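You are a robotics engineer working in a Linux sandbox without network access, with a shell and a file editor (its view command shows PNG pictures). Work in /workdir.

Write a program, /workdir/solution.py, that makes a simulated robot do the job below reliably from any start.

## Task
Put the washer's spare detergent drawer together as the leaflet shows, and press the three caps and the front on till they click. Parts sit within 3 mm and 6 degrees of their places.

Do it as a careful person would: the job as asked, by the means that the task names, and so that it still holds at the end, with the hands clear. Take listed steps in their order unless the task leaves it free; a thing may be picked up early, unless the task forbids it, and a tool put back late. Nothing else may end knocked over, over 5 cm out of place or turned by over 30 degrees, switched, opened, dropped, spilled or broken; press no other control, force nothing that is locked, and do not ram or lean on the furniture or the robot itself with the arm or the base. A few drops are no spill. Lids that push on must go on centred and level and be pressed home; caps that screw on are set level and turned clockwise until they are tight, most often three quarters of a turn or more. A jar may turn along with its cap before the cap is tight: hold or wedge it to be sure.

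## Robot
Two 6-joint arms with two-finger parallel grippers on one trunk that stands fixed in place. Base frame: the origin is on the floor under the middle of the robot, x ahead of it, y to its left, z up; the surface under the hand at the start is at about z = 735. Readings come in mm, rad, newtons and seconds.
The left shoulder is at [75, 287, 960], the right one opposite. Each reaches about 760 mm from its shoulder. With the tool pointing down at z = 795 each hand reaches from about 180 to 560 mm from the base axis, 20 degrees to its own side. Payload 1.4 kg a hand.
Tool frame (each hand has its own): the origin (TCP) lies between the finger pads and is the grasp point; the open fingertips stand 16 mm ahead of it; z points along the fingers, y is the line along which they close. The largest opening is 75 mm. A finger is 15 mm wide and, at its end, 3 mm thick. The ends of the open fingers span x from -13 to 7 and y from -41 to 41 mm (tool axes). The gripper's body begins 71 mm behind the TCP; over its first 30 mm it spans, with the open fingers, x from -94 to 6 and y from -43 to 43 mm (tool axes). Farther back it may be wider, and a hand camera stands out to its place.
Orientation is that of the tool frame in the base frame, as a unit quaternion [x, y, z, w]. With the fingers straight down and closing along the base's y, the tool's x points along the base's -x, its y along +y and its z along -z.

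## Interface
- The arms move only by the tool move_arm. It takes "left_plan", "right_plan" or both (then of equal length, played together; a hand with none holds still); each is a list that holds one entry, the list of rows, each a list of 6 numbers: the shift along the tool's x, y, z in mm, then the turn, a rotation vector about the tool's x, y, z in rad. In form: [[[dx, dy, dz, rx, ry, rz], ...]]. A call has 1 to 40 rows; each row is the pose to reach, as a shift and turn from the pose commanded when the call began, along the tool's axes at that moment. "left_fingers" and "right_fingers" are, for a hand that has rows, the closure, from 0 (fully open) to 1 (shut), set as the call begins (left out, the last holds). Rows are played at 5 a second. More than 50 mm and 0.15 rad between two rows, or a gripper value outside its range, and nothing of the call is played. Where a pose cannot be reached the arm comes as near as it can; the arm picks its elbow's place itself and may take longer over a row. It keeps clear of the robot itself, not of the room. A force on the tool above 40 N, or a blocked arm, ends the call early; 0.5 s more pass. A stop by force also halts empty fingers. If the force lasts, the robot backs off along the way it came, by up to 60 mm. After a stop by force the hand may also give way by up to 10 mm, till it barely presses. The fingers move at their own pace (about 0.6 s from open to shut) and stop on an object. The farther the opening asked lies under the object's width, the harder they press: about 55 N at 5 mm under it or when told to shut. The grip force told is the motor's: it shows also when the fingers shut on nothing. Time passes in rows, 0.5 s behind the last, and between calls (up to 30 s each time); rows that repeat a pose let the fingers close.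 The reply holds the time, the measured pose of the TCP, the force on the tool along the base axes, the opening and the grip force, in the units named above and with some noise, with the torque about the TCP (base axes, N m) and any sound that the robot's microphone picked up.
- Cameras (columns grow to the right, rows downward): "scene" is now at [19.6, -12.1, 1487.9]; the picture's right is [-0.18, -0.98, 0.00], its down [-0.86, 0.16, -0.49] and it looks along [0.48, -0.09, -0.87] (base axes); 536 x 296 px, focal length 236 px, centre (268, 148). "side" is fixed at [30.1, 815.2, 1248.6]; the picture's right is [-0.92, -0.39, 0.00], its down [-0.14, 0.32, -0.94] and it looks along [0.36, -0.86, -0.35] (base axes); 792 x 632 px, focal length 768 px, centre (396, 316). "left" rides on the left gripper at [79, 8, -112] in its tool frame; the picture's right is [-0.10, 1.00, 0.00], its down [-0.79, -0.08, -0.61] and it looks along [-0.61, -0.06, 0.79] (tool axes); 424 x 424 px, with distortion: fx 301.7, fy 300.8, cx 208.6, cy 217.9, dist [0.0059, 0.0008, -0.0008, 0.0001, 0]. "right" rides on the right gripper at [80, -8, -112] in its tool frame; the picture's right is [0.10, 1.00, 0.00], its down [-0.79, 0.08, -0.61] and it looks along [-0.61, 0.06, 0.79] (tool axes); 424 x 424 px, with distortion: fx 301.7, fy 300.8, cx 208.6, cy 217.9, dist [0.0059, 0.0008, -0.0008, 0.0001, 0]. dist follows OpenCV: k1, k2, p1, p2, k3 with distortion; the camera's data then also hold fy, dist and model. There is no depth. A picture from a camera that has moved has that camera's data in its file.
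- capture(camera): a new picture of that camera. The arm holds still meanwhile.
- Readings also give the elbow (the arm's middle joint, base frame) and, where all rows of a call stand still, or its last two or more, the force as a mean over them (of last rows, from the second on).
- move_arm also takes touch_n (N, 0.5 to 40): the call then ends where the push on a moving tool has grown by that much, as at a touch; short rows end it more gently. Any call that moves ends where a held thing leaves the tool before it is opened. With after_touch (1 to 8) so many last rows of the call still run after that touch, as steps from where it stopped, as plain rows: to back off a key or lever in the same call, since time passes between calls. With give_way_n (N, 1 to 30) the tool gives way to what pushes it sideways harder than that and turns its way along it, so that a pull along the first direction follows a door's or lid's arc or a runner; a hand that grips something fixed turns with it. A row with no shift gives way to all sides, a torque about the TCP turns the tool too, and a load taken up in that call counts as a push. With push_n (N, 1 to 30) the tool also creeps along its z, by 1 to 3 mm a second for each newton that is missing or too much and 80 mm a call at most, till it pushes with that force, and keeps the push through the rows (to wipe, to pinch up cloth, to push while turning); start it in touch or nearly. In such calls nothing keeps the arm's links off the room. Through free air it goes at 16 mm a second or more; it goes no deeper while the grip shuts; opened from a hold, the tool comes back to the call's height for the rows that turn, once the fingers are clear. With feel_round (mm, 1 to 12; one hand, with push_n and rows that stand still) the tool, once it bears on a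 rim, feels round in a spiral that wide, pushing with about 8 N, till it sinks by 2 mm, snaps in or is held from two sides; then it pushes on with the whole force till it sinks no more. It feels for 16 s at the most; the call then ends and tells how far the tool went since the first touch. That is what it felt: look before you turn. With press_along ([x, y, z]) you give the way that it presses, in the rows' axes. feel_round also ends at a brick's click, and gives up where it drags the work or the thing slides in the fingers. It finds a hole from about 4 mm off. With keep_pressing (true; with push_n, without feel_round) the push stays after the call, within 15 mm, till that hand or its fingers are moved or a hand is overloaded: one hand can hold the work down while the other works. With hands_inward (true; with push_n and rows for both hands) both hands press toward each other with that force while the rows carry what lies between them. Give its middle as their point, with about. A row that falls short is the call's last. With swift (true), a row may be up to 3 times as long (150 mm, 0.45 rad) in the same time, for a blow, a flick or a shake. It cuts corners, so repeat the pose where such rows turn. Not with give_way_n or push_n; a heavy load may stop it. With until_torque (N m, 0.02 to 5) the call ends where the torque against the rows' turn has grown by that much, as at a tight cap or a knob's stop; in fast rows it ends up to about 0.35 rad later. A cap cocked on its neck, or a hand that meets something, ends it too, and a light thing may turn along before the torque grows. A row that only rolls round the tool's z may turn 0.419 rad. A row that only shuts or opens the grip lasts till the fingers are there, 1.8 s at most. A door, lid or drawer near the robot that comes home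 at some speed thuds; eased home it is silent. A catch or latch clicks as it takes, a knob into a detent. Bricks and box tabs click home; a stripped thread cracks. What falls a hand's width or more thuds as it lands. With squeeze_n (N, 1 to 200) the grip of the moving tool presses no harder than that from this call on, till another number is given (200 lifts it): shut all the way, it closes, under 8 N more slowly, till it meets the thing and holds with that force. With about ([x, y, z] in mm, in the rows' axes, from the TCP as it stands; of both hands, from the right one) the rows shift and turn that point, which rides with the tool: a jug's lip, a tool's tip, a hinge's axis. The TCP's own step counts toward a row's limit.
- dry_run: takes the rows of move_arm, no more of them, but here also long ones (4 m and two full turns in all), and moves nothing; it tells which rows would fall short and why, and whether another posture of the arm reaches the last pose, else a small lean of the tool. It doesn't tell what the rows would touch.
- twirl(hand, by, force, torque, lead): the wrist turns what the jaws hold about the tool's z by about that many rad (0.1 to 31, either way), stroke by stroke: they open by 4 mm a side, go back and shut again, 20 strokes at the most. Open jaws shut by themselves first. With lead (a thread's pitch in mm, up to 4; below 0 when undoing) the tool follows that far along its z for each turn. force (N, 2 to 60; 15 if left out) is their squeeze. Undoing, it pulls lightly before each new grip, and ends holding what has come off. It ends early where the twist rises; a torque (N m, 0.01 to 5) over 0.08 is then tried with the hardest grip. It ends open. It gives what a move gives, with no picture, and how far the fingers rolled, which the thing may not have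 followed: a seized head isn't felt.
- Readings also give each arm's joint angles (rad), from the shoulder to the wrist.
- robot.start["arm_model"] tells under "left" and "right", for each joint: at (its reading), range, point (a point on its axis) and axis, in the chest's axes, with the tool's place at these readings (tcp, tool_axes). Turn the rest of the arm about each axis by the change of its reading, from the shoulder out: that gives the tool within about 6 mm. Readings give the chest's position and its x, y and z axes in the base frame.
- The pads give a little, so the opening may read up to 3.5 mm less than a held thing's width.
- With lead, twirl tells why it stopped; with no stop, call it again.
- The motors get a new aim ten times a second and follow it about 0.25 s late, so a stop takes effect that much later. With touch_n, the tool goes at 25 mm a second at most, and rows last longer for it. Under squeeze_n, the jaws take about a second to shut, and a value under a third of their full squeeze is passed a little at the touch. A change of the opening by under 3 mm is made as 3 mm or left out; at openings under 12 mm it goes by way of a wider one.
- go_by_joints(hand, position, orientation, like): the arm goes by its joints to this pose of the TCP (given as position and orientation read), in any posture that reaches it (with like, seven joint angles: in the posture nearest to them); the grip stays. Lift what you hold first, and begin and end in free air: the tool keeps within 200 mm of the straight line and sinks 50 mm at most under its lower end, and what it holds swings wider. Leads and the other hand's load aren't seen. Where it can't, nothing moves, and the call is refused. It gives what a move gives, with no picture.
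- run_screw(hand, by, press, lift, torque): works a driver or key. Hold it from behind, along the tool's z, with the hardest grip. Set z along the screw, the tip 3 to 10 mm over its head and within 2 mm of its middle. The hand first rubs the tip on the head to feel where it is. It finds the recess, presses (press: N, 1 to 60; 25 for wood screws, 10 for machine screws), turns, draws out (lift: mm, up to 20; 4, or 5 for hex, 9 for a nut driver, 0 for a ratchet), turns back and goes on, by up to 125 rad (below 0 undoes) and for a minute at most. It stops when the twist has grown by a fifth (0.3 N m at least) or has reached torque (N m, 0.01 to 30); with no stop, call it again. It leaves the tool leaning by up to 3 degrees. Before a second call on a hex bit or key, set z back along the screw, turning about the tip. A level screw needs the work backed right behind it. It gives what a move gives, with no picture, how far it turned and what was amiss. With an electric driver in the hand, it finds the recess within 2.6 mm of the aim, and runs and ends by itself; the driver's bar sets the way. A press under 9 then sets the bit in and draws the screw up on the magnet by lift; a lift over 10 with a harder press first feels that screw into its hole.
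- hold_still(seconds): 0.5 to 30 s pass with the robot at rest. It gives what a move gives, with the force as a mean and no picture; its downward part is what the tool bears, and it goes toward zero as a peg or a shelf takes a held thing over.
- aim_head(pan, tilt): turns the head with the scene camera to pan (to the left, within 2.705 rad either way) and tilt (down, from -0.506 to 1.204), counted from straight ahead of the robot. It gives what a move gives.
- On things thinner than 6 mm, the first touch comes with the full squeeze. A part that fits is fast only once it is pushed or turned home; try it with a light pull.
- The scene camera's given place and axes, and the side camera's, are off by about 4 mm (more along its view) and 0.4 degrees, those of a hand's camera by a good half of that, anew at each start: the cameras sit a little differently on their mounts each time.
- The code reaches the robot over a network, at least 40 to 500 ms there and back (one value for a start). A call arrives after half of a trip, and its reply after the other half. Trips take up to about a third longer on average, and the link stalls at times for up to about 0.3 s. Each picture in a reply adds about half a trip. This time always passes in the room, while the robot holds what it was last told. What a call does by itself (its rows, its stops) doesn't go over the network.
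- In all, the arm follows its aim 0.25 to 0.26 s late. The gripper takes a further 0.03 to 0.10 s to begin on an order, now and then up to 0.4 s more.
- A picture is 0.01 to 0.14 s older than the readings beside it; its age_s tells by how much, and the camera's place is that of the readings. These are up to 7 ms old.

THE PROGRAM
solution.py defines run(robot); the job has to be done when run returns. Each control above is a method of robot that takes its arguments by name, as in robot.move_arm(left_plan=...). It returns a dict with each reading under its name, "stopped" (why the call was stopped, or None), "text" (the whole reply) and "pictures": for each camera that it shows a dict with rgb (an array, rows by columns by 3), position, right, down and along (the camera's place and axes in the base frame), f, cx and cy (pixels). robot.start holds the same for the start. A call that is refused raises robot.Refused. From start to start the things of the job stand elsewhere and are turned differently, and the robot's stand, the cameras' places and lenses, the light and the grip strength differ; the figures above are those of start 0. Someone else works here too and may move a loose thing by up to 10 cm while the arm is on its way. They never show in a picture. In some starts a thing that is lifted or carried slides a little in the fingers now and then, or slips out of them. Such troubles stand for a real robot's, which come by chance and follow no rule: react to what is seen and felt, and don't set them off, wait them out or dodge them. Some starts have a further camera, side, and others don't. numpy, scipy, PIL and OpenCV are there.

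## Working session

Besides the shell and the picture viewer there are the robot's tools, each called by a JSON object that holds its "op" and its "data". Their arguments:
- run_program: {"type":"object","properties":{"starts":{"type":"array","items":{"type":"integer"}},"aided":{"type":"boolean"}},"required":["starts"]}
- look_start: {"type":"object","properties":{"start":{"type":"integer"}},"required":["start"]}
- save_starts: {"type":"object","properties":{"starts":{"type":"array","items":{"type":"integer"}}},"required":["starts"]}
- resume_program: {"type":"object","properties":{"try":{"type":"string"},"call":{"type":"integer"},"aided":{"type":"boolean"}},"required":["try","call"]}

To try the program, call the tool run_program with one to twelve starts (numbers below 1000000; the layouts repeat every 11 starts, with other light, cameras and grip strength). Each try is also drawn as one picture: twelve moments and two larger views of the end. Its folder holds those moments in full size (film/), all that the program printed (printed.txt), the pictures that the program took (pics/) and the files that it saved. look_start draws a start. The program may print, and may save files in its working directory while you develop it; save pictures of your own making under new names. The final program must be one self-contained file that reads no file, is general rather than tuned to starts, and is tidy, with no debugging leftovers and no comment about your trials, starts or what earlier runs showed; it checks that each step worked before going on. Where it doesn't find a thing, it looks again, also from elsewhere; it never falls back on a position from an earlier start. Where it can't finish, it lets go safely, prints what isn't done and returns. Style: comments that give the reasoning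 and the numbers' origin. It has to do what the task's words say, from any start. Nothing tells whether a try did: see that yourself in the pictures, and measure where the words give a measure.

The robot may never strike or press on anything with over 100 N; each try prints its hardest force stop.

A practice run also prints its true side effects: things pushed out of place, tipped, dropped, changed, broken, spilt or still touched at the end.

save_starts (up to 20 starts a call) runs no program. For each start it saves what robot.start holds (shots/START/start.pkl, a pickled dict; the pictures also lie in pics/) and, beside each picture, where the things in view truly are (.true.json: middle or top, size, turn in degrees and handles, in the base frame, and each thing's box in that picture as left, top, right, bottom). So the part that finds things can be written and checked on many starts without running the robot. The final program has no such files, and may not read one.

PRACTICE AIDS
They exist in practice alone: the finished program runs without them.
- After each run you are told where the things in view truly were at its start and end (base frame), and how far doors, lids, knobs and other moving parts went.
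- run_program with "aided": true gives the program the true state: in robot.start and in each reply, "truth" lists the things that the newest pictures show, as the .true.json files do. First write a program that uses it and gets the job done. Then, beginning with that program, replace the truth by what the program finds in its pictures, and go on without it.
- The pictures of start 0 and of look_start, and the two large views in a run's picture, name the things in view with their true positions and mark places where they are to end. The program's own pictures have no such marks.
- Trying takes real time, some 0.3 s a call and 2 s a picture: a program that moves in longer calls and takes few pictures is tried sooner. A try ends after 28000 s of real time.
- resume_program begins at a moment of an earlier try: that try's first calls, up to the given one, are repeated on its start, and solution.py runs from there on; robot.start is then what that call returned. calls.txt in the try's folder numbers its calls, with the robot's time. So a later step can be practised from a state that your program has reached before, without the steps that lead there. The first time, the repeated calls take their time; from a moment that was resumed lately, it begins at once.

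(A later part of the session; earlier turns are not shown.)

```bash
cd /workdir; cat src/50_arm.py src/60_things.py
```

```text
# -------------------------------------------------------------------- arms
# Joints: azimuth, shoulder, elbow, wrist pitch, wrist side, roll. The lengths (mm) are
# those of robot.start['arm_model'].

UPPER_ARM, FOREARM, WRIST, BEND = 264., 252.24, 74., 0.24017
TCP = np.array([44., 0, 166.2])                 # from the wrist's centre, in the tool's axes
HIGH = np.array([0, 0, 1.75, 1.25, 0, 0])       # hand drawn in, 26 cm over the table
STIFFNESS = np.array([80., 80, 80, 10, 10, 10]) * 1000      # N mm / rad, from presses on the table
APPROACH = np.array([0.5, 1, 0.6, -1.5, 0.5, 0.5])      # how the joints turn in a fine approach: about straight down
FULL_WIDTH = 75.

# A finger's cuts along the tool's z: (z, least x, thickness), from its outline in the pictures.
FINGER = np.array([(16, -6.2, 2.7), (-10.5, -27, 7.5), (-34, -50, 17.3), (-60, -95, 28)])


class Trouble(Exception):
    """A step didn't go as planned."""


def finger_solids(width):
    solids = []
    for side in (-1, 1):
        cuts = [box(x, 5.5, side * width / 2, side * (width / 2 + thick), z, z)[::2] for z, x, thick in FINGER]
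        solids += [(np.vstack(pair), GREY) for pair in zip(cuts, cuts[1:])]
    return solids


def densify(way):
    """Joint angles along a way, at most 3 degrees apart."""
    parts = [np.linspace(a, b, 2 + int(np.abs(b - a).max() / (3 * DEG)))[1:] for a, b in zip(way, way[1:])]
    return np.vstack([way[0], *parts])


def link_angles(q):
    """How far the upper arm, the forearm and the wrist lean from upright."""
    return np.cumsum(q[..., 1:4], -1) - (0, BEND, 0)


def weight_torque(q):
    """Torque of the arm's weight on each joint (N m), for links of 1.5, 1.0 and 0.9 kg."""
    lean = link_angles(q)
    torque = np.zeros(q.shape)
    torque[..., 3:0:-1] = np.cumsum((np.sin(lean) * (7.9, 4.5, 1.4))[..., ::-1], -1)
    torque[..., 4] = -0.5 * np.sin(q[..., 4]) * np.cos(lean[..., 2])
    return torque


def friction(q):
    """How far each joint trails its command while it moves (measured in free moves)."""
    return ((0.28, 0.37, 0.7, 0.55, 0.75, 0.65) + np.abs(weight_torque(q)) * (0, 0.1, 0.05, 0.3, 0.2, 0)) * DEG


class Arm:
    """An arm's kinematics, its errors and its plain moves.

    The errors are five sets of six: joint offsets, sag under weight, a shift and turn of
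    the hand along the room's axes, gear play, and what each move adds by chance. Their
    spreads come from comparing readings with pictures of the shell from many sides.
    """
    OFFSET, SAG, DRIFT, PLAY, CHANCE = np.arange(30).reshape(5, 6)
    SPREAD = np.r_[np.array([.6, 1.2, .9, 2.2, 1, 2.4, 0, .1, .1, .1, .1, 0]) * DEG,
                   spreads((6, 3, 4), (.7, .4, .4)), np.full(6, .08 * DEG), np.full(6, .04 * DEG)]

    def __init__(self, robot, side, belief):
        self.robot, self.side, self.belief = robot, side, belief
        left = side == 'left'
        self.base = np.array([60, 300 if left else -300, 960.])
        self.signs = np.array([-1, 1, 1, 1, 1, -1] if left else [1, 1, 1, 1, -1, 1])
        self.limits = np.sort(self.from_readings(np.transpose(robot.start['arm_model'][side]['range'])), 0)
        self.parking = HIGH + (85 * DEG * np.sign(self.base[1]), 0, 0, 0, 0, 0)
        self.reply = robot.start
        self.command = self.read_pose()
        self.heading = np.zeros(6)      # the way that each joint moved last
        self.trim = np.zeros(6)         # what the last fine approach needed beyond friction()
        self.error = np.zeros(30)
        self.error[self.PLAY[0]] = -0.15 * DEG
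        self.entries = belief.enrol(self, self.SPREAD)
        mount = inverse(self.command) @ camera_pose(robot.start['pictures'][side])
        self.camera = Node(belief, self, mount, spreads(2.5, 0.25))
        self.held = None

    def from_readings(self, angles):
        """The third of the seven readings is a dummy; the side joint reads 90 degrees when straight."""
        return (np.delete(angles, 2, -1) - (0, 0, 0, 0, np.pi / 2, 0)) * self.signs

    def read_pose(self):
        axes = Rotation.from_quat(self.reply[self.side + '_orientation']).as_matrix()
        return frame(axes, self.reply[self.side + '_position'])

    @property
    def q(self):
        return self.from_readings(self.reply[self.side + '_joint angles'])

    @property
    def width(self):
        return self.reply[self.side + '_width']

    def forward(self, q):
        """The tool's pose as it is read at these joint angles."""
        lean = link_angles(q)
        out = 20 + np.sin(lean) @ (UPPER_ARM, FOREARM, WRIST)
        up = np.cos(lean) @ (UPPER_ARM, FOREARM, WRIST)
        axes = rz(q[..., 0]) @ ry(lean[..., 2] - np.pi) @ rx(q[..., 4]) @ DOWN @ rz(q[..., 5])
        wrist = np.stack([out * np.cos(q[..., 0]), out * np.sin(q[..., 0]), up], -1)
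        return frame(axes, self.base + wrist + axes @ TCP)

    def backward(self, pose):
        """Joint angles that read as this pose; out of reach, the elbow comes out straight."""
        x, y, z = np.moveaxis(pose[..., :3, 3] - pose[..., :3, :3] @ TCP - self.base, -1, 0)
        azimuth = np.arctan2(y, x)
        axes = rz(-azimuth) @ pose[..., :3, :3]
        lean = np.arctan2(axes[..., 0, 2], axes[..., 2, 2]) % (2 * np.pi)
        out, up = np.hypot(x, y) - 20 - WRIST * np.sin(lean), z - WRIST * np.cos(lean)
        cosine = (out ** 2 + up ** 2 - UPPER_ARM ** 2 - FOREARM ** 2) / (2 * UPPER_ARM * FOREARM)
        knee = np.arccos(np.clip(cosine, -1, 1))
        shoulder = np.arctan2(out, up) - np.arctan2(FOREARM * np.sin(knee), UPPER_ARM + FOREARM * np.cos(knee))
        return np.stack([azimuth, shoulder, knee + BEND, lean - shoulder - knee - BEND,
                         np.arcsin(np.clip(axes[..., 1, 2], -1, 1)),
                         np.arctan2(axes[..., 1, 0], axes[..., 1, 1])], -1)

    def slack(self, q):
        """The angle left to the nearest joint limit, or to an elbow that is nearly straight."""
        to_limits = np.minimum(q - self.limits[0], self.limits[1] - q).min(-1)
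        return np.minimum(to_limits, q[..., 2] - BEND - 0.3)

    def joint_error(self, q, error):
        return (error[..., self.OFFSET] + error[..., self.SAG] * weight_torque(q)
                + error[..., self.PLAY] * self.heading + error[..., self.CHANCE])

    def true_pose(self, q, error=None):
        error = self.error if error is None else error
        pose, drift = self.forward(q + self.joint_error(q, error)), error[..., self.DRIFT]
        return frame(turn(drift[..., 3:]) @ pose[..., :3, :3], pose[..., :3, 3] + drift[..., :3])

    def solve(self, pose):
        """The readings at which the tool truly has this pose."""
        drift = self.error[self.DRIFT]
        q = self.backward(frame(turn(-drift[3:]) @ pose[..., :3, :3], pose[..., :3, 3] - drift[:3]))
        return q - self.joint_error(q - self.joint_error(q, self.error), self.error)

    @property
    def pose(self):
        return self.true_pose(self.q)

    def slope(self):
        slope = np.zeros((6, len(self.belief.covariance)))
        nudged = self.true_pose(self.q, self.error + 1e-5 * np.eye(30))
        slope[:, self.entries] = to_step(inverse(self.pose) @ nudged).T / 1e-5
        return slope

    def correct(self, step):
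        self.error = self.error + step

    def note(self, reply):
        """Takes new readings. The error model fits only nearby: it loses 1 mm in 20 degrees."""
        before, self.reply = self.q, reply
        change = self.q - before
        moved = np.abs(change) > 0.25 * DEG
        self.error[self.CHANCE[moved]] = 0
        self.belief.loosen(self.entries[self.CHANCE[moved]], np.diag(self.SPREAD[self.CHANCE[moved]] ** 2), True)
        self.belief.loosen(self.entries[self.DRIFT], np.diag(spreads(1, 0.15) ** 2) * norm(change) / (20 * DEG))
        self.heading = np.where(moved, np.sign(change), self.heading)

    def play(self, rows, width=None, **options):
        """Commands these joint angles one after the other; gives the replies' text."""
        goals = self.forward(np.asarray(rows))
        poses = []
        for a, b in zip([self.command, *goals], goals):
            # A row may be 50 mm and 0.15 rad long.
            step = to_step(inverse(a) @ b)
            count = 1 + int(max(norm(step[:3]) / 48, norm(step[3:]) / 0.145))
            poses += list(between(a, b, np.arange(1, count + 1) / count))
        if width is not None:
            options[self.side + '_fingers'] = float(np.clip(1 - width / FULL_WIDTH, 0, 1))
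        text = ''
        for first in range(0, len(poses), 40):
            part = np.array(poses[first:first + 40])
            plan = to_step(inverse(self.command) @ part).round(5).tolist()
            self.note(self.robot.move_arm(**{self.side + '_plan': [plan]}, **options))
            self.command = part[-1]
            text += self.reply['text']
            REPLY(self)  # DEV
            if self.reply['stopped']:
                self.back_off()
                raise Trouble(f'the {self.side} arm was stopped')
        return text

    def back_off(self):
        """After a stop the command is unknown: rise, and let go_by_joints set it anew."""
        up = 15 * self.read_pose()[2, :3]
        plan = [[*(up * step), 0, 0, 0] for step in (1, 2, 3, 4, 4)]
        self.note(self.robot.move_arm(**{self.side + '_plan': [np.array(plan).tolist()]}))
        pose = self.read_pose()
        try:
            self.note(self.robot.go_by_joints(hand=self.side, position=pose[:3, 3].tolist(),
                                              orientation=Rotation.from_matrix(pose[:3, :3]).as_quat().tolist(),
                                              like=self.reply[self.side + '_joint angles']))
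        except self.robot.Refused:
            pass
        self.command = pose

    def move(self, way, width=None, speed=40.):
        """Goes through these joint angles at `speed` mm a row, leading each joint by its friction."""
        way = densify([self.q, *way])
        poses = self.forward(way)
        steps = to_step(inverse(poses[:-1]) @ poses[1:])
        # 0.003 rad of turn count as one mm of way.
        length = np.cumsum(np.r_[0, np.maximum(norm(steps[:, :3], axis=1), norm(steps[:, 3:], axis=1) / 0.003)])
        count = 2 + int(length[-1] / speed)
        share = np.convolve(np.ones(count) / count, (0.3, 0.4, 0.2, 0.1)).cumsum()      # eased in and out
        rows = np.transpose([np.interp(share * length[-1], length, joint) for joint in way.T])
        lead = friction(rows) * np.clip(np.diff(rows, axis=0, prepend=way[:1]) / (0.05 * DEG), -1, 1)
        lead[-3:] = lead[-4]
        self.play([*(rows + lead), rows[-1] + lead[-1], rows[-1]], width)

    def line(self, pose, speed=15.):
        self.move(self.solve(between(self.pose, pose, np.linspace(0, 1, 6)[1:])), speed=speed)

    def settle(self, pose, point=np.zeros(3), within=0.8, tries=5):
        """Brings `point` of the tool to its place in `pose`, coming from 2 cm higher up.

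        Friction leaves a joint anywhere within a degree of its command, but the same slow
        approach repeats to about 0.5 mm, so it is repeated with what it lacked added.
        """
        for attempt in range(tries):
            goal = self.solve(pose)
            lead = friction(goal) * np.sign(APPROACH) + self.trim
            back = np.outer(0.6 ** np.arange(8), -2.4 * DEG * APPROACH)
            first = goal + back[0] - lead
            self.play([(self.q + first) / 2, first, first, *(goal + back[1:] + lead), goal + lead, goal + lead, goal])
            lacking = self.solve(pose) - self.q
            self.trim = self.trim + np.clip(lacking, -DEG, DEG) * (0.9 if attempt == 0 else 0.6)
            miss = carry(self.pose, point[None])[0] - carry(pose, point[None])[0]
            LOG('   settle', miss.round(2), (lacking / DEG).round(2))  # DEV
            if norm(miss * (1, 1, 0.4)) < within and np.abs(lacking).max() < 0.5 * DEG:
                break

    def descend(self, depth):
        """Goes on from a fine approach, straight down, with the leads that served there."""
        start, pose = self.q, self.pose
        goals = self.solve(frame(place=np.outer(np.arange(1, 6) / 5, -Z * depth)) @ pose) - self.solve(pose) + start
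        lead = (friction(start) * np.sign(APPROACH) + self.trim) * (0, 1, 1, 1, 0, 0)
        self.play([start + lead, *(goals + lead), goals[-1] + lead, goals[-1]])

    def relax(self, width=None, **options):
        """Takes the command back to where the arm is, and sets the fingers."""
        self.play([self.q] * (2 if width is None else 7), width, **options)

    def press(self, force):
        """Pushes straight down with about this force, from a touch; gives the replies' text.

        The wrist is soft, so each joint is commanded ahead by the bend that the force gives it.
        """
        q = self.q
        tips = carry(self.true_pose(q + 1e-5 * np.eye(6)), np.array([[0, 0, FINGER[0, 0]]]))[:, 0]
        levers = (carry(self.pose, np.array([[0, 0, FINGER[0, 0]]])) - tips)[:, 2] / 1e-5
        shares = np.r_[np.linspace(0, 1, 8)[1:], 1, 1, 0.7, 0.4, 0.1, 0]
        return self.play(q + np.outer(shares, force * levers / STIFFNESS))


# ------------------------------------------------------------------ things

TABLE_TOP, BOARD_TOP = 735., 744.
STANDS = (275, -65), (335, -65)             # where the dividers' stands are fixed on the board
PEGS = (275, 25), (335, 25), (-305, 30)     # and the pegs for the caps


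def grips(middle, half, closing, width, opening, depth, cost=0., turns=range(-180, 180, 15), heading=-Z):
    """Grips on a face with this middle and half size, `width` thick along `closing`.

    The fingers point along `heading`, turned about `closing` by each of `turns` (degrees),
    and their tips reach `depth` past the face's border.
    """
    for angle, y in itertools.product(turns, (closing, -closing)):
        z = turn(closing * angle * DEG) @ heading
        border = np.min(np.divide(half, np.abs(z) + 1e-9))
        tool = frame(np.transpose([np.cross(y, z), y, z]), middle - z * (border - depth + FINGER[0, 0]))
        yield Grip(tool, width, opening, cost)


Grip = namedtuple('Grip', 'tool width opening cost')
LEANS = range(-45, 46, 15)


def shell_grips():
    """Walls near the middle are pinched; the outer one serves once the pockets are filled."""
    walls = ((-6, .5, 25), Y, 0), ((-43.5, 30, 25), X, 1), ((31.5, 30, 25), X, 1), ((-12, -61, 25), Y, 3)
    return [grip for place, across, cost in walls for grip in grips(place, 10, across, 3, 22, 20, cost, LEANS)]


def insert_grips():
    """Across its 56 mm it goes into the shell; a wall is pinched only to fetch it nearer."""
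    middle, half = (0, 0, 22.9), (35.2, 28, 22.9)
    return [*grips(middle, half, Y, 56, 75, 17), *grips(middle, half, X, 70.4, 75, 17, 6),
            *grips((33.8, 0, 35), 10.7, X, 2.8, 20, 19, 1, LEANS), *grips((0, 26.6, 35), 10.7, Y, 2.8, 18, 19, 1, LEANS)]


def cap_grips():
    """By its head; by its tube or its two ends to fetch one that lies awkwardly."""
< truncated lines 302-343 >
... shut."""
        return not any(self.shape.holds(carry(grip.tool, finger_shape(width).point)).any()
                       for width in (grip.width + 2, grip.opening))

    def resting(self, rest, x, y, level, yaw):
        """Poses in which the thing rests with its middle over (x, y)."""
        origin = -rest @ self.shape.middle * (1, 1, 0) - Z * (self.shape.corners @ rest[2]).min()
        return frame(rz(yaw), np.stack(np.broadcast_arrays(x, y, level), -1)) @ frame(rest, origin)

    @property
    def centre(self):
        return carry(self.pose, self.shape.middle[None])[0]


@lru_cache
def finger_shape(width):
    return Shape(finger_solids(width), 2., creases=False)


class Scene:
    """Where the things are, as far as the cameras have shown."""

    def __init__(self, robot):
        self.robot = robot
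        self.belief = belief = Belief()
        self.arms = [Arm(robot, side, belief) for side in ('left', 'right')]
        self.head = Node(belief, Node(belief), frame(), spreads((3, 3, 5), 0.4))
        colours = {'green': GREEN, 'yellow': YELLOW, 'blue': BLUE}
        lying = np.array([np.cos(4.5 * DEG), 0, np.sin(4.5 * DEG)])     # a cap's head props it up
        self.board = Thing(belief, 'board', BOARD, WOOD, spacing=10)
        self.shell = Thing(belief, 'shell', shell_solids(), WHITE, grips=shell_grips(), spacing=4)
        self.front = Thing(belief, 'front', front_solids(), WHITE, (Z, X, Y, -Y, -X, -Z), 4, 1, front_grips())
        self.inserts = [Thing(belief, name + ' insert', insert_solids(colour), colour, (Z, X, Y, -Z), 3, 2,
                              insert_grips()) for name, colour in colours.items()]
        self.caps = [Thing(belief, name + ' cap', cap_solids(colour), colour, (Z, lying, -Z), 2, 24, cap_grips(), 2)
                     for name, colour in colours.items()]
        self.dividers = [Thing(belief, name + ' divider', DIVIDER, GREY, (X,), 1, 2, divider_grips(), 2)
                         for name in ('first', 'second')]
        for divider, x in zip(self.dividers, SLOTS):
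            divider.belongs(self.shell, (x, -30.25, FLOOR), 32)
        for insert, cap in zip(self.inserts, self.caps):
            insert.belongs(self.shell, (POCKETS[insert.colour], 30.75, 3.35), 31.65)
            cap.belongs(insert, (0, 0, 5.5), 33.3)
        self.front.belongs(self.shell, (122.55, 0, 0.5), 34.5)
        self.stands = [Thing(belief, 'stand', STAND, WOOD) for _ in STANDS]
        self.pegs = [Thing(belief, 'peg', PEG, WOOD) for _ in PEGS]
        # In this order each thing can be told from what is left unexplained by those before it.
        self.parts = [self.shell, *self.inserts, self.front, *self.caps, *self.dividers]
        self.things = [self.board, *self.stands, *self.pegs, *self.parts]
        self.top = self.room = None     # maps over PLAN
        self.site = np.zeros(2)         # where the drawer is put together

    # Taking pictures

    def photograph(self, arm):
        view = View(self.robot.capture(camera=arm.side)['pictures'][arm.side], arm.camera)
        view.free[305:] = 0     # the gripper's body
        for corners, _ in finger_solids(arm.width):
            view.free &= 1 - view.silhouette(corners, inverse(arm.camera.local))
        view.free = cv2.erode(view.free, np.ones((7, 7), np.uint8))
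        return view

    def calibrate(self, arm):
        """Finds how the camera sits on the hand from the outline of the open fingers."""
        view = View(self.robot.capture(camera=arm.side)['pictures'][arm.side], arm.camera)
        view.free[255:] = 0
        guess = inverse(arm.camera.local)
        fingers, spread = finger_shape(FULL_WIDTH), np.diag(spreads(2.5, 0.2) ** 2)
        starts = view.slide(fingers, [guess], 18)[:1]
        pose, share, _ = view.fit(fingers, starts[0][1], guess, spread, reaches=(8, 6, 4, 3, 2, 2))
        if share > 0.5:
            arm.camera.put(arm, inverse(pose), spreads(0.5, 0.2))
        return share > 0.5

    def overview(self, pan=0., tilt=0.95):
        self.robot.aim_head(pan=pan, tilt=tilt)
        picture = self.robot.capture(camera='scene')['pictures']['scene']
        self.head.parent.local = camera_pose(picture)
        return View(picture, self.head)

    # Finding things in them

    def company(self, view, thing, pose):
        """The things that may hide this one at `pose`, as (shape, pose in the camera's frame)."""
        into, company = inverse(view.camera.pose), []
        here = unit(carry(into @ pose, thing.shape.middle[None])[0])
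        for other in self.things[1:]:
            there = carry(into, other.centre[None])[0]
            near = norm(np.cross(here, there)) < norm(thing.shape.half) + norm(other.shape.half) + 30
            if other.known and other is not thing and near:
                company.append((other.shape, into @ other.pose))
        return company

    def best_fit(self, view, thing, trials, others, colours=None):
        """Fits from each (start, guess, spread); gives the best as (score, pose, information)."""
        best = -np.inf, None, None
        for start, guess, spread in trials:
            pose, share, information = view.fit(thing.shape, start, guess, spread, others, (6, 4, 3, 2, 2))
            step = to_step(inverse(guess) @ pose)
            score = (share * view.agreement(thing.shape, pose, others, colours)
                     - 0.003 * step @ np.linalg.solve(spread, step))
            if score > best[0]:
                best = score, pose, information
        return best

    def follow(self, view, thing, least=0.35):
        """Looks for a thing where it is believed to be, and learns from it. None if out of sight."""
        guess, slope = thing.seen_from(view.camera)
        others = self.company(view, thing, thing.pose)
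        if not view.faces(thing.shape, guess, others)[2]:
            return None
        # Any fit may be off by 0.15 pixels and, as sizes aren't exact, 0.2 % in distance.
        middle = carry(guess, thing.shape.middle[None])[0]
        pixel, ray = norm(middle) / view.focal[0], middle @ guess[:3, :3]
        spread = slope @ self.belief.covariance @ slope.T + block_diag(
            EYE * (0.15 * pixel) ** 2 + np.outer(ray, ray) * 0.002 ** 2, EYE * (0.05 * DEG) ** 2)
        reach = int(np.clip(3 * np.sqrt(spread.diagonal()[:3].max()) / pixel, 4, 60))
        starts = guess @ to_pose(SAMPLES[:4 + min(reach, 20)] @ np.linalg.cholesky(spread).T)
        starts = [guess] + [pose for _, pose in view.slide(thing.shape, starts, reach, others)[:3]]
        score, pose, information = self.best_fit(view, thing, [(s, guess, spread) for s in starts], others)
        FOLLOWED(self, view, thing, score, guess, pose)  # DEV
        if score > least:
            self.belief.learn(slope, spread, to_step(inverse(guess) @ pose), information)
        return bool(score > least)

    def expected(self, view, but=None):
        """The colour that each pixel would have with only the known things on the table."""
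        into = inverse(view.camera.pose)
        colours = np.full(view.free.shape, TABLE)
        things = [t for t in self.things if t.known and t is not but]
        for thing in sorted(things, key=lambda t: (t is not self.board, t.centre[2])):
            pose = into @ thing.pose
            v, u = np.nonzero(view.silhouette(thing.shape.corners, pose))
            if len(u):
                step = 1 + int(np.sqrt(len(u) / 6000))
                cells, index = np.unique(u // step + 1j * (v // step), return_inverse=True)
                rays = view.ray((np.c_[cells.real, cells.imag] + 0.5) * step - 0.5)
                way, colour = thing.shape.hit(inverse(pose)[:3, 3], rays @ pose[:3, :3])
                colours[v, u] = np.where(np.isfinite(way)[index], colour[index], colours[v, u])
        return colours

    def level(self, x, y):
        """The height of the table or board at these places."""
        if not self.board.known:
            return np.full(np.shape(x), TABLE_TOP)
        return np.where(self.inside_board(x, y) > 0, BOARD_TOP, TABLE_TOP)

    def inside_board(self, x, y):
        """How far places lie inside the board's outline."""
        flat = (np.stack([x, y], -1) - self.board.pose[:2, 3]) @ self.board.pose[:2, :2]
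        return (self.board.shape.half[:2] - np.abs(flat)).min(-1)

    def from_above(self, view, image, height):
        """A picture's values at the cells of PLAN, taken at this height."""
        pixels = view.project(carry(inverse(view.camera.pose), np.c_[PLAN, np.ones(len(PLAN)) * height]))
        return (view.read(image, pixels) * view.shows(pixels)).reshape(PLAN_SIZE).astype(np.float32)

    def hunt(self, view, thing, rests, least=0.2, within=np.inf):
        """Searches a picture, up to `within` mm from where it was, for a thing that rests in
        one of the given ways."""
        colours = view.colours * (1 - 0.8 * np.moveaxis(ALIKE[self.expected(view, thing)], -1, 0))
        # Seen from above, the thing is a patch of its colour and size that nothing else explains.
        size = np.sqrt(np.prod(np.sort(thing.shape.half)[1:]))
        patch = self.from_above(view, colours[thing.colour], self.level(*PLAN.T) + thing.shape.half.min())
        patch *= self.top > 0
        patch = blur(patch, 0.6 * size / CELL) - blur(patch, 1.5 * size / CELL)
        patch.flat[norm(PLAN - thing.centre[:2], axis=1) > within] = 0
        yaws = np.arange(-120, -59, 4) if thing is self.board else np.arange(0, 360, 15 if size < 80 else 7.5)
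        best = least, None
        for _ in range(4):
            if patch.max() < 0.01 or best[0] > 0.6:
                break
            x, y = PLAN[patch.argmax()]
            patch.flat[norm(PLAN - (x, y), axis=1) < 1.3 * size] = 0
            poses = [thing.resting(rest, x, y, self.level(x, y), yaw * DEG) for rest in rests for yaw in yaws
                     if abs(rest[2, 2]) < 0.9 or yaw < 360 / len(thing.symmetries)]
            best = max(best, self.try_poses(view, thing, poses, 0.7 * size + 12, colours), key=lambda b: b[0])
        LOG('      hunt', thing.name, round(best[0], 2), best[1] is not None)  # DEV
        if best[1] is None:
            return False
        thing.put(None, self.settled(thing, best[1]), self.doubt(thing, 8, 5))
        thing.known, thing.sharp = True, view.camera is not self.head
        self.follow(view, thing, 0.)
        return True

    def try_poses(self, view, thing, poses, reach, colours):
        """The best fit within `reach` mm of any of these resting poses, as (score, pose)."""
        camera = view.camera.pose
        others = self.company(view, thing, poses[0])
        reach = int(reach * view.focal[0] / norm(poses[0][:3, 3] - camera[:3, 3]))
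        # Sliding ignores perspective, so the best poses are set down anew and slid again.
        for keep in 8, 6, 4:
            found = view.slide(thing.shape, inverse(camera) @ poses, reach, others, colours)[:keep]
            poses = np.reshape([self.settled(thing, camera @ pose) for _, pose in found], (-1, 4, 4))
            reach = reach // 2 + 2
        spread = self.doubt(thing, 30, 20) + spreads(2, 0.3)
        trials = [(pose, pose, thing.noise(spread, camera @ pose)) for pose in inverse(camera) @ poses]
        score, pose, _ = self.best_fit(view, thing, trials, others, colours)
        if pose is None:
            return 0., None
        # A piece of a shirt or of the leaflet has more of its colour all round it.
        outside = cv2.distanceTransform(1 - view.silhouette(thing.shape.corners, pose), cv2.DIST_L2, 3)
        return score * (1 - colours[thing.colour][(outside > 2) & (outside < 7)].mean()), camera @ pose

    def doubt(self, thing, across, yaw):
        """Spreads of a resting pose. Small things may be propped on the board's 9 mm edge."""
        height, tilt = (0.4, 0.15) if thing in (self.board, self.shell) else (4, 5)
        return spreads((across, across, height), (tilt, tilt, yaw))

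    def survey(self, view):
        """The first search: the table, the board with what is fixed on it, then the parts."""
        self.map_table(view)
        if not self.hunt(view, self.board, self.board.rests):
            return False
        for fixture, (x, y) in zip(self.stands + self.pegs, STANDS + PEGS):
            fixture.put(self.board, shift(x, y, BOARD_TOP - TABLE_TOP), spreads(2, 0.5))
            fixture.known = True
        for divider, stand in zip(self.dividers, self.stands):
            divider.put(stand, frame(), spreads(0.5, 0.7))
            divider.known = True
        for part in self.parts[:-2]:
            self.hunt(view, part, part.rests[:1 if part in self.inserts else 2])
        self.map_obstacles(view)
        return True

    def map_table(self, view):
        """Notes how far inside the table's top each place is; the top is the outline of the
        largest patch of its colour."""
        bare = self.from_above(view, view.colours[TABLE], TABLE_TOP) > 0.5
        _, patches, sizes, _ = cv2.connectedComponentsWithStats(bare.astype(np.uint8))
        cells = np.argwhere(patches == 1 + sizes[1:, cv2.CC_STAT_AREA].argmax())[:, ::-1]
        top = cv2.fillConvexPoly(np.zeros(PLAN_SIZE, np.uint8), cv2.convexHull(cells), 1)
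        # Beyond x = 700 nothing is in reach, and there the leaflet's pictures would mislead.
        top = cv2.erode(top, np.ones((3, 3))) * (PLAN[:, 0] < 700).reshape(PLAN_SIZE)
        self.top = cv2.distanceTransform(top, cv2.DIST_L2, 5) * CELL

    def map_obstacles(self, view):
        """Notes how far each place is from anything that is neither bare table nor a known thing."""
        into = inverse(view.camera.pose)
        known = sum(view.silhouette(t.shape.corners, into @ t.pose) for t in self.things if t.known)
        # The table looks green where it is in deep shadow.
        harmless = view.colours[TABLE] + view.colours[GREEN] + cv2.dilate(known, np.ones((5, 5)))
        foreign = (self.from_above(view, harmless, TABLE_TOP) < 0.5).astype(np.uint8)
        # Nearer than x = 225 the picture shows the floor and the plate that carries the arms.
        foreign *= (PLAN[:, 0] > 225).reshape(PLAN_SIZE)
        foreign = cv2.morphologyEx(foreign, cv2.MORPH_OPEN, np.ones((5, 5)))
        self.room = cv2.distanceTransform(1 - foreign, cv2.DIST_L2, 5) * CELL

    def settled(self, thing, pose):
        """The resting pose that comes nearest to this one."""
        rest = max(thing.rests, key=lambda r: r[2] @ pose[2, :3])
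        x, y, _ = carry(pose, thing.shape.middle[None])[0]
        level = TABLE_TOP if thing is self.board else self.level(x, y)
        spin = pose[:3, :3] @ rest.T
        return thing.resting(rest, x, y, level, np.arctan2(spin[1, 0] - spin[0, 1], spin[0, 0] + spin[1, 1]))


CELL = 5.
PLAN = np.transpose(grid(np.arange(100, 900, CELL), np.arange(-900, 900, CELL)))    # the table, from above
PLAN_SIZE = 160, 360
SAMPLES = np.random.default_rng(0).normal(size=(24, 6)) * np.sign(np.arange(24))[:, None]
```

```bash
cd /workdir; sed -n 38,88p src/60_things.py; cat src/70_plan.py
```

```text
def cap_grips():
    """By its head; by its tube or its two ends to fetch one that lies awkwardly."""
    return [*grips((0, 0, 40.2), 1.6, Y, 23.6, 42, 9.6, 0, [*range(-135, 136, 15), -50, 50]),
            *grips((0, 0, 12), 8.75, Y, 17.5, 34, 14, 2, [*range(-135, -44, 15), *range(45, 136, 15)]),
            *grips((0, 0, 20.9), 11.8, Z, 41.8, 62, 15, 2, [0], X)]


def divider_grips():
    """By the tab's faces; by its edges only if the divider has fallen flat."""
    return [*grips((0, 0, 44), 12, X, 2.7, 22, 19, 0, LEANS), *grips((0, 0, 46), 1, Y, 29.4, 48, 2, 6, LEANS)]


def front_grips():
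    """From above it is held at y = -30, where the inner finger ends over the open channel."""
    found = [*grips((0, -30, 46), 6.7, X, 26.6, 54, 12, 0, (-30, -15, 0, 15, 30))]
    for side in (-1, 1):
        found += grips((0, side * 60, 42), 11, X, 26.6, 54, 22, 1, [-side * a for a in (15, 30, 45, 60, 75)])
        found += grips((6, side * 25, 26.4), 7.3, Z, 52.7, 75, 17, 1, range(-60, 61, 15), -X)
    return found


class Thing(Node):
    """A part. `ups` are those of its own directions that can point up when it rests; it is
    set down only on the first `steady` of them. `fold` counts the turns about its z that
    leave it the same."""

    def __init__(self, belief, name, solids, colour, ups=(Z,), steady=1, fold=1, grips=(), spacing=3.):
        super().__init__(belief)
        self.steady = steady
        self.name, self.colour, self.shape = name, colour, Shape(solids, spacing)
        self.rests = [align(unit(up), Z) if up[2] > -1 else rx(np.pi) for up in ups]
        self.symmetries = frame(rz(np.arange(fold) * 2 * np.pi / fold))
        self.grips = [grip for grip in grips if self.takes(grip)]
        self.known = False      # whether it has been found
        self.sharp = False      # whether a hand camera has seen how it lies
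        self.done = False
        self.host = self.seat = self.entry = None

    def belongs(self, host, seat, entry):
        """Its pose in `host` when it is home, and how far above that it first meets the host."""
        self.host, self.seat, self.entry = host, shift(*seat), entry

    def takes(self, grip):
        """Whether the fingers stay clear of the part's other walls, open and nearly shut."""
        return not any(self.shape.holds(carry(grip.tool, finger_shape(width).point)).any()
                       for width in (grip.width + 2, grip.opening))

    def resting(self, rest, x, y, level, yaw):
        """Poses in which the thing rests with its middle over (x, y)."""


# ---------------------------------------------------------------- planning

HOVER = 45.         # how far a hand stands off before it grips, and lifts after
HOP = 12.           # the cost of one more pick and place, against that of awkward grips
ROOMY = 150.        # a gap beyond which more room is of no use
Hop = namedtuple('Hop', 'cost arm grip symmetry end last')


@lru_cache
def hand_balls(width):
    """The hand as balls (x, y, z, radius); farther from the tips they have more margin."""
    balls = [(x, y, -86, 23) for x, y in zip(*grid((-79, -44, -9), (-45, -15, 15, 45)))]
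    balls += [(-44, 0, -120, 40), (-44, 0, -166, 48), (40, 0, -105, 23), (80, 0, -111, 32)]     # wrist, camera
    for z in (14.5, 9, 2, -6, -15, -25, -36, -48, -60):
        least, thick = (np.interp(-z, -FINGER[:, 0], FINGER[:, k]) for k in (1, 2))
        for x in np.linspace(least + thick / 2, 5.5 - thick / 2, 2 + int((5.5 - least) / (8 + thick))):
            balls += [(x, side * (width + thick) / 2, z, thick / 2 + (30 - z) / 18) for side in (-1, 1)]
    return np.array(balls)


def load_balls(thing, pose=frame()):
    """A thing's bounding box as a lattice of small balls."""
    spans = [np.linspace(-half, half, 2 + int(half / 10)) for half in thing.shape.half]
    return np.insert(carry(pose, thing.shape.middle + np.transpose(grid(*spans))), 3, 0, axis=1)


def lookup(chart, points):
    """A map over PLAN at these points."""
    cells = np.clip((points[..., :2] - PLAN[0]) / CELL + 0.5, 0, np.subtract(PLAN_SIZE, 1)).astype(int)
    return chart[cells[..., 0], cells[..., 1]]


def gaps(scene, poses, balls, ignore=()):
    """The least distance from these balls, at each pose, to anything. Ignoring the board
    ignores the table as well."""
    things = [(inverse(t.pose @ shift(*t.shape.middle)), t.shape.half)
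              for t in scene.things if t.known and t not in ignore]
    span = norm(balls[:, :3], axis=1).max() + ROOMY
    found = [np.zeros(0)]
    for first in range(0, len(poses), 500):
        some = poses[first:first + 500]
        points = carry(some, balls[:, :3])
        x, z = points[..., 0], points[..., 2]
        # Laundry lies up to 11 cm high, the leaflet stands 30 cm high behind the board,
        # and the plate that carries the arms ends at x = 135, z = 895.
        gap = np.hypot(lookup(scene.room, points), np.maximum(z - np.where(x > 650, 1050, 845), 0))
        gap = np.minimum(gap, np.hypot(np.maximum(x - 135, 0), np.maximum(z - 895, 0)))
        if scene.board not in ignore:
            gap = np.minimum(gap, z - TABLE_TOP)
        for into, half in things:
            near = norm(carry(into, some[:, :3, 3]), axis=1) < span + norm(half)
            beyond = np.abs(carry(into, points[near])) - half
            gap[near] = np.minimum(gap[near], norm(np.maximum(beyond, 0), axis=-1) + np.minimum(beyond.max(-1), 0))
        found.append(np.minimum((gap - balls[:, 3]).min(1), ROOMY))
    return np.concatenate(found)


def route(scene, arm, goal, width):
    """Joint angles on the way to `goal`, drawn up and in no farther than is needed."""
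    balls = hand_balls(round(width))
    if arm.held:
        balls = np.vstack([balls, load_balls(arm.held, arm.held.local)])
    ways = []
    for lift in (0, 0.15, 0.3, 0.5, 0.75, 1):
        raised = [q + lift * (HIGH - q) * (0, 1, 1, 1, 1, 0) for q in (arm.q, goal)]
        way = densify([arm.q, *raised, goal])
        poses = arm.true_pose(way)
        gap = gaps(scene, poses, balls, [arm.held])
        # Under way the arm strays by up to 2 cm; near the ends it is slow and strays less.
        allowed = [gap[end] - 4 + 0.25 * norm(poses[:, :3, 3] - poses[end, :3, 3], axis=1) for end in (0, -1)]
        ways.append(((gap - np.minimum(np.minimum(*allowed), 30)).min(), way))
        if ways[-1][0] >= 0:
            break
    return max(ways, key=lambda entry: entry[0])[1]


def reach_costs(arm, tools):
    """What these tool poses cost an arm: leaning is imprecise, and so is a joint near its end."""
    slack = np.min([arm.slack(arm.solve(pose))
                    for pose in (tools, tools @ shift(z=-HOVER), shift(z=HOVER) @ tools)], 0) / DEG
    lean = np.arccos(np.clip(-tools[..., 2, 2], -1, 1)) / DEG
    return np.where(slack > 3, (lean / 25) ** 2 + np.maximum(15 - slack, 0) / 4, np.inf)


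def grip_costs(scene, part, poses, ignore, seating=False):
    """The cost of each grip by (pose, arm, grip), and the number of the symmetry that gives it."""
    costs = np.full((len(poses), 2, len(part.grips), len(part.symmetries)), np.inf)
    for number, grip in enumerate(part.grips):
        tools = poses[:, None] @ part.symmetries @ grip.tool
        lean = np.arccos(np.clip(-tools[..., 2, 2], -1, 1)) / DEG
        upright = lean < 56
        if not upright.any():
            continue
        tools, lean = tools[upright], lean[upright]
        cost = np.array([reach_costs(arm, tools) for arm in scene.arms])
        reached = np.isfinite(cost).any(0)
        gap = gaps(scene, tools[reached], hand_balls(grip.width + 8 if seating else grip.opening), ignore)
        cost[:, reached] += np.where(gap > 0, np.maximum(6 - gap, 0), np.inf)
        # A part goes into its seat best with its plain grip and the fingers straight down.
        cost += 20 * grip.cost + lean / 2 if seating else grip.cost
        for side in 0, 1:
            costs[:, side, number][upright] = cost[side]
    return costs.min(-1), costs.argmin(-1)


def spare_places(scene, part, rests):
    """Resting poses at the roomiest spots within easy reach: to the left, middle and right."""
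    x, y = grid(np.arange(260, 441, 20.), np.arange(-460, 461, 20.))
    spots = frame(place=np.c_[x, y, scene.level(x, y) + 15])
    size = norm(np.sort(part.shape.half)[1:])
    room = gaps(scene, spots, np.zeros((1, 4)), (part, scene.board)) - size
    room = np.minimum(room, norm(spots[:, :2, 3] - scene.site, axis=1) - 150 - size)
    level = (np.abs(scene.inside_board(x, y)) > size + 5) & (lookup(scene.top, spots[:, :3, 3]) > size + 15)
    # Both arms work best about 30 cm from their bases.
    merit = np.where(level & (room > 15), room - 0.3 * np.abs(np.hypot(x - 60, np.abs(y) - 300) - 300), -np.inf)
    places = []
    for zone in (y > 150, np.abs(y) <= 150, y < -150):
        for _ in range(2):
            best = np.where(zone, merit, -np.inf).argmax()
            if zone[best] and np.isfinite(merit[best]):
                zone = zone & (np.hypot(x - x[best], y - y[best]) > 70)
                places += [part.resting(rest, x[best], y[best], scene.level(x[best], y[best]), yaw * DEG)
                           for rest in rests for yaw in range(0, 360, 30)
                           if abs(rest[2, 2]) < 0.9 or yaw < 360 / len(part.symmetries)]
    return np.reshape(places, (-1, 4, 4))


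def plan(scene, part, goals, prices=0., host=None, ignore=()):
    """The first hop of the cheapest chain of picks and places that takes a part to one of
    `goals`; these are its seat if `host` is given. A part in a hand keeps its grip."""
    ignore = (part, *ignore)
    start, symmetry = (table[0] for table in grip_costs(scene, part, part.pose[None], ignore))
    for side, arm in enumerate(scene.arms):
        # A hand that is already there is left there, unless another grip is clearly better.
        tools = part.pose @ part.symmetries[symmetry[side]] @ [grip.tool for grip in part.grips]
        start[side] += 1.5 * np.minimum(norm(arm.solve(tools) - arm.q, axis=1) / (45 * DEG), 1)
    costs, turns = grip_costs(scene, part, goals, (*ignore, scene.shell, host) if host else ignore, bool(host))
    ends, values = goals, np.zeros(len(goals)) + prices
    if (start + (costs + values[:, None, None]).min(0)).min() > HOP and np.isfinite(start).any():
        places = spare_places(scene, part, part.rests[:part.steady])
        more = grip_costs(scene, part, places, ignore)
        ends, costs, turns = (np.concatenate(pair) for pair in zip((goals, costs, turns), (places, *more)))
        values = np.r_[values, np.full(len(places), np.inf)]
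        for _ in range(3):
            onward = (costs + values[:, None, None]).min(0)
            values[len(goals):] = HOP + (more[0] + onward).min((1, 2))
    total = start + costs + values[:, None, None]
    end, side, grip = np.unravel_index(total.argmin(), total.shape)
    return Hop(total.min(), scene.arms[side], part.grips[grip], part.symmetries[symmetry[side, grip]],
               ends[end] @ part.symmetries[turns[end, side, grip]], end < len(goals))


def shell_sites(scene):
    """Level places for the drawer that lie lengthwise between the arms, with what each costs,
    and for each the loose parts that are in the way."""
    x, y, yaw = grid(np.arange(260, 421, 10.), np.arange(-60, 61, 20.), np.r_[-120:-59:10, 60:121:10] * DEG)
    poses = frame(rz(yaw), np.c_[x, y, scene.level(x, y)])
    outline = load_balls(scene.shell)
    outline = np.vstack([outline, outline[outline[:, 0] > 110] + (25, 0, 0, 0)])     # with the front on
    points = carry(poses, outline[outline[:, 2] < 1, :3])
    inside = scene.inside_board(points[..., 0], points[..., 1])
    level = ((inside.min(1) > 3) | (inside.max(1) < -8)) & (lookup(scene.top, points).min(1) > 5)
    prices = (np.abs(x - 300) / 20 + np.abs(y) / 20 + np.abs(np.cos(yaw)) * 4)[level]
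    poses = poses[level]
    fixed = gaps(scene, poses, outline, (scene.board, *scene.parts))
    loose = scene.parts[1:-2]
    near = np.transpose([gaps(scene, poses, outline, [t for t in scene.things if t is not part]) for part in loose])
    crowding = near < np.minimum(fixed, 25)[:, None]
    prices += np.maximum(30 - fixed, 0) + 2 * HOP * crowding.sum(1)
    order = np.array([i for i in np.argsort(prices) if fixed[i] > 8][:80], int)
    poses, prices, crowding = poses[order], prices[order], crowding[order]
    for part in (*scene.dividers, *scene.inserts, scene.front):
        # A divider can't stand on the table, so its first grip has to serve for its slot too.
        start = grip_costs(scene, part, part.pose[None], (part, scene.shell))[0]
        start = np.minimum(start, 200 if part in scene.dividers else HOP)
        seating = grip_costs(scene, part, poses @ part.seat, scene.parts, True)[0]
        prices += np.minimum((start + seating).min((1, 2)), 200)
    order = np.argsort(prices)
    return poses[order], prices[order], [list(itertools.compress(loose, row)) for row in crowding[order]]


def vantages(scene, point, distance, width=FULL_WIDTH, leans=(0, 15, 30, 45), ignore=()):
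    """Ways to point a hand at a place from this far off, as (cost, arm, joint angles)."""
    found = []
    roll, lean = grid(np.arange(0, 360, 30) * DEG, np.array(leans) * DEG)
    for arm in scene.arms:
        bearing = np.arctan2(*(point - arm.base)[1::-1])
        tools = frame(rz(bearing) @ ry(-lean) @ DOWN @ rz(roll), point) @ shift(z=-distance)
        q = arm.solve(tools)
        fit = (arm.slack(q) > 5 * DEG) & (gaps(scene, tools, hand_balls(width), ignore) > 10)
        costs = (lean / (25 * DEG)) ** 2 + np.maximum(15 - arm.slack(q) / DEG, 0) / 4
        found += [(cost, arm, angles) for cost, angles in zip(costs[fit], q[fit])]
    return sorted(found, key=lambda entry: entry[0])
```

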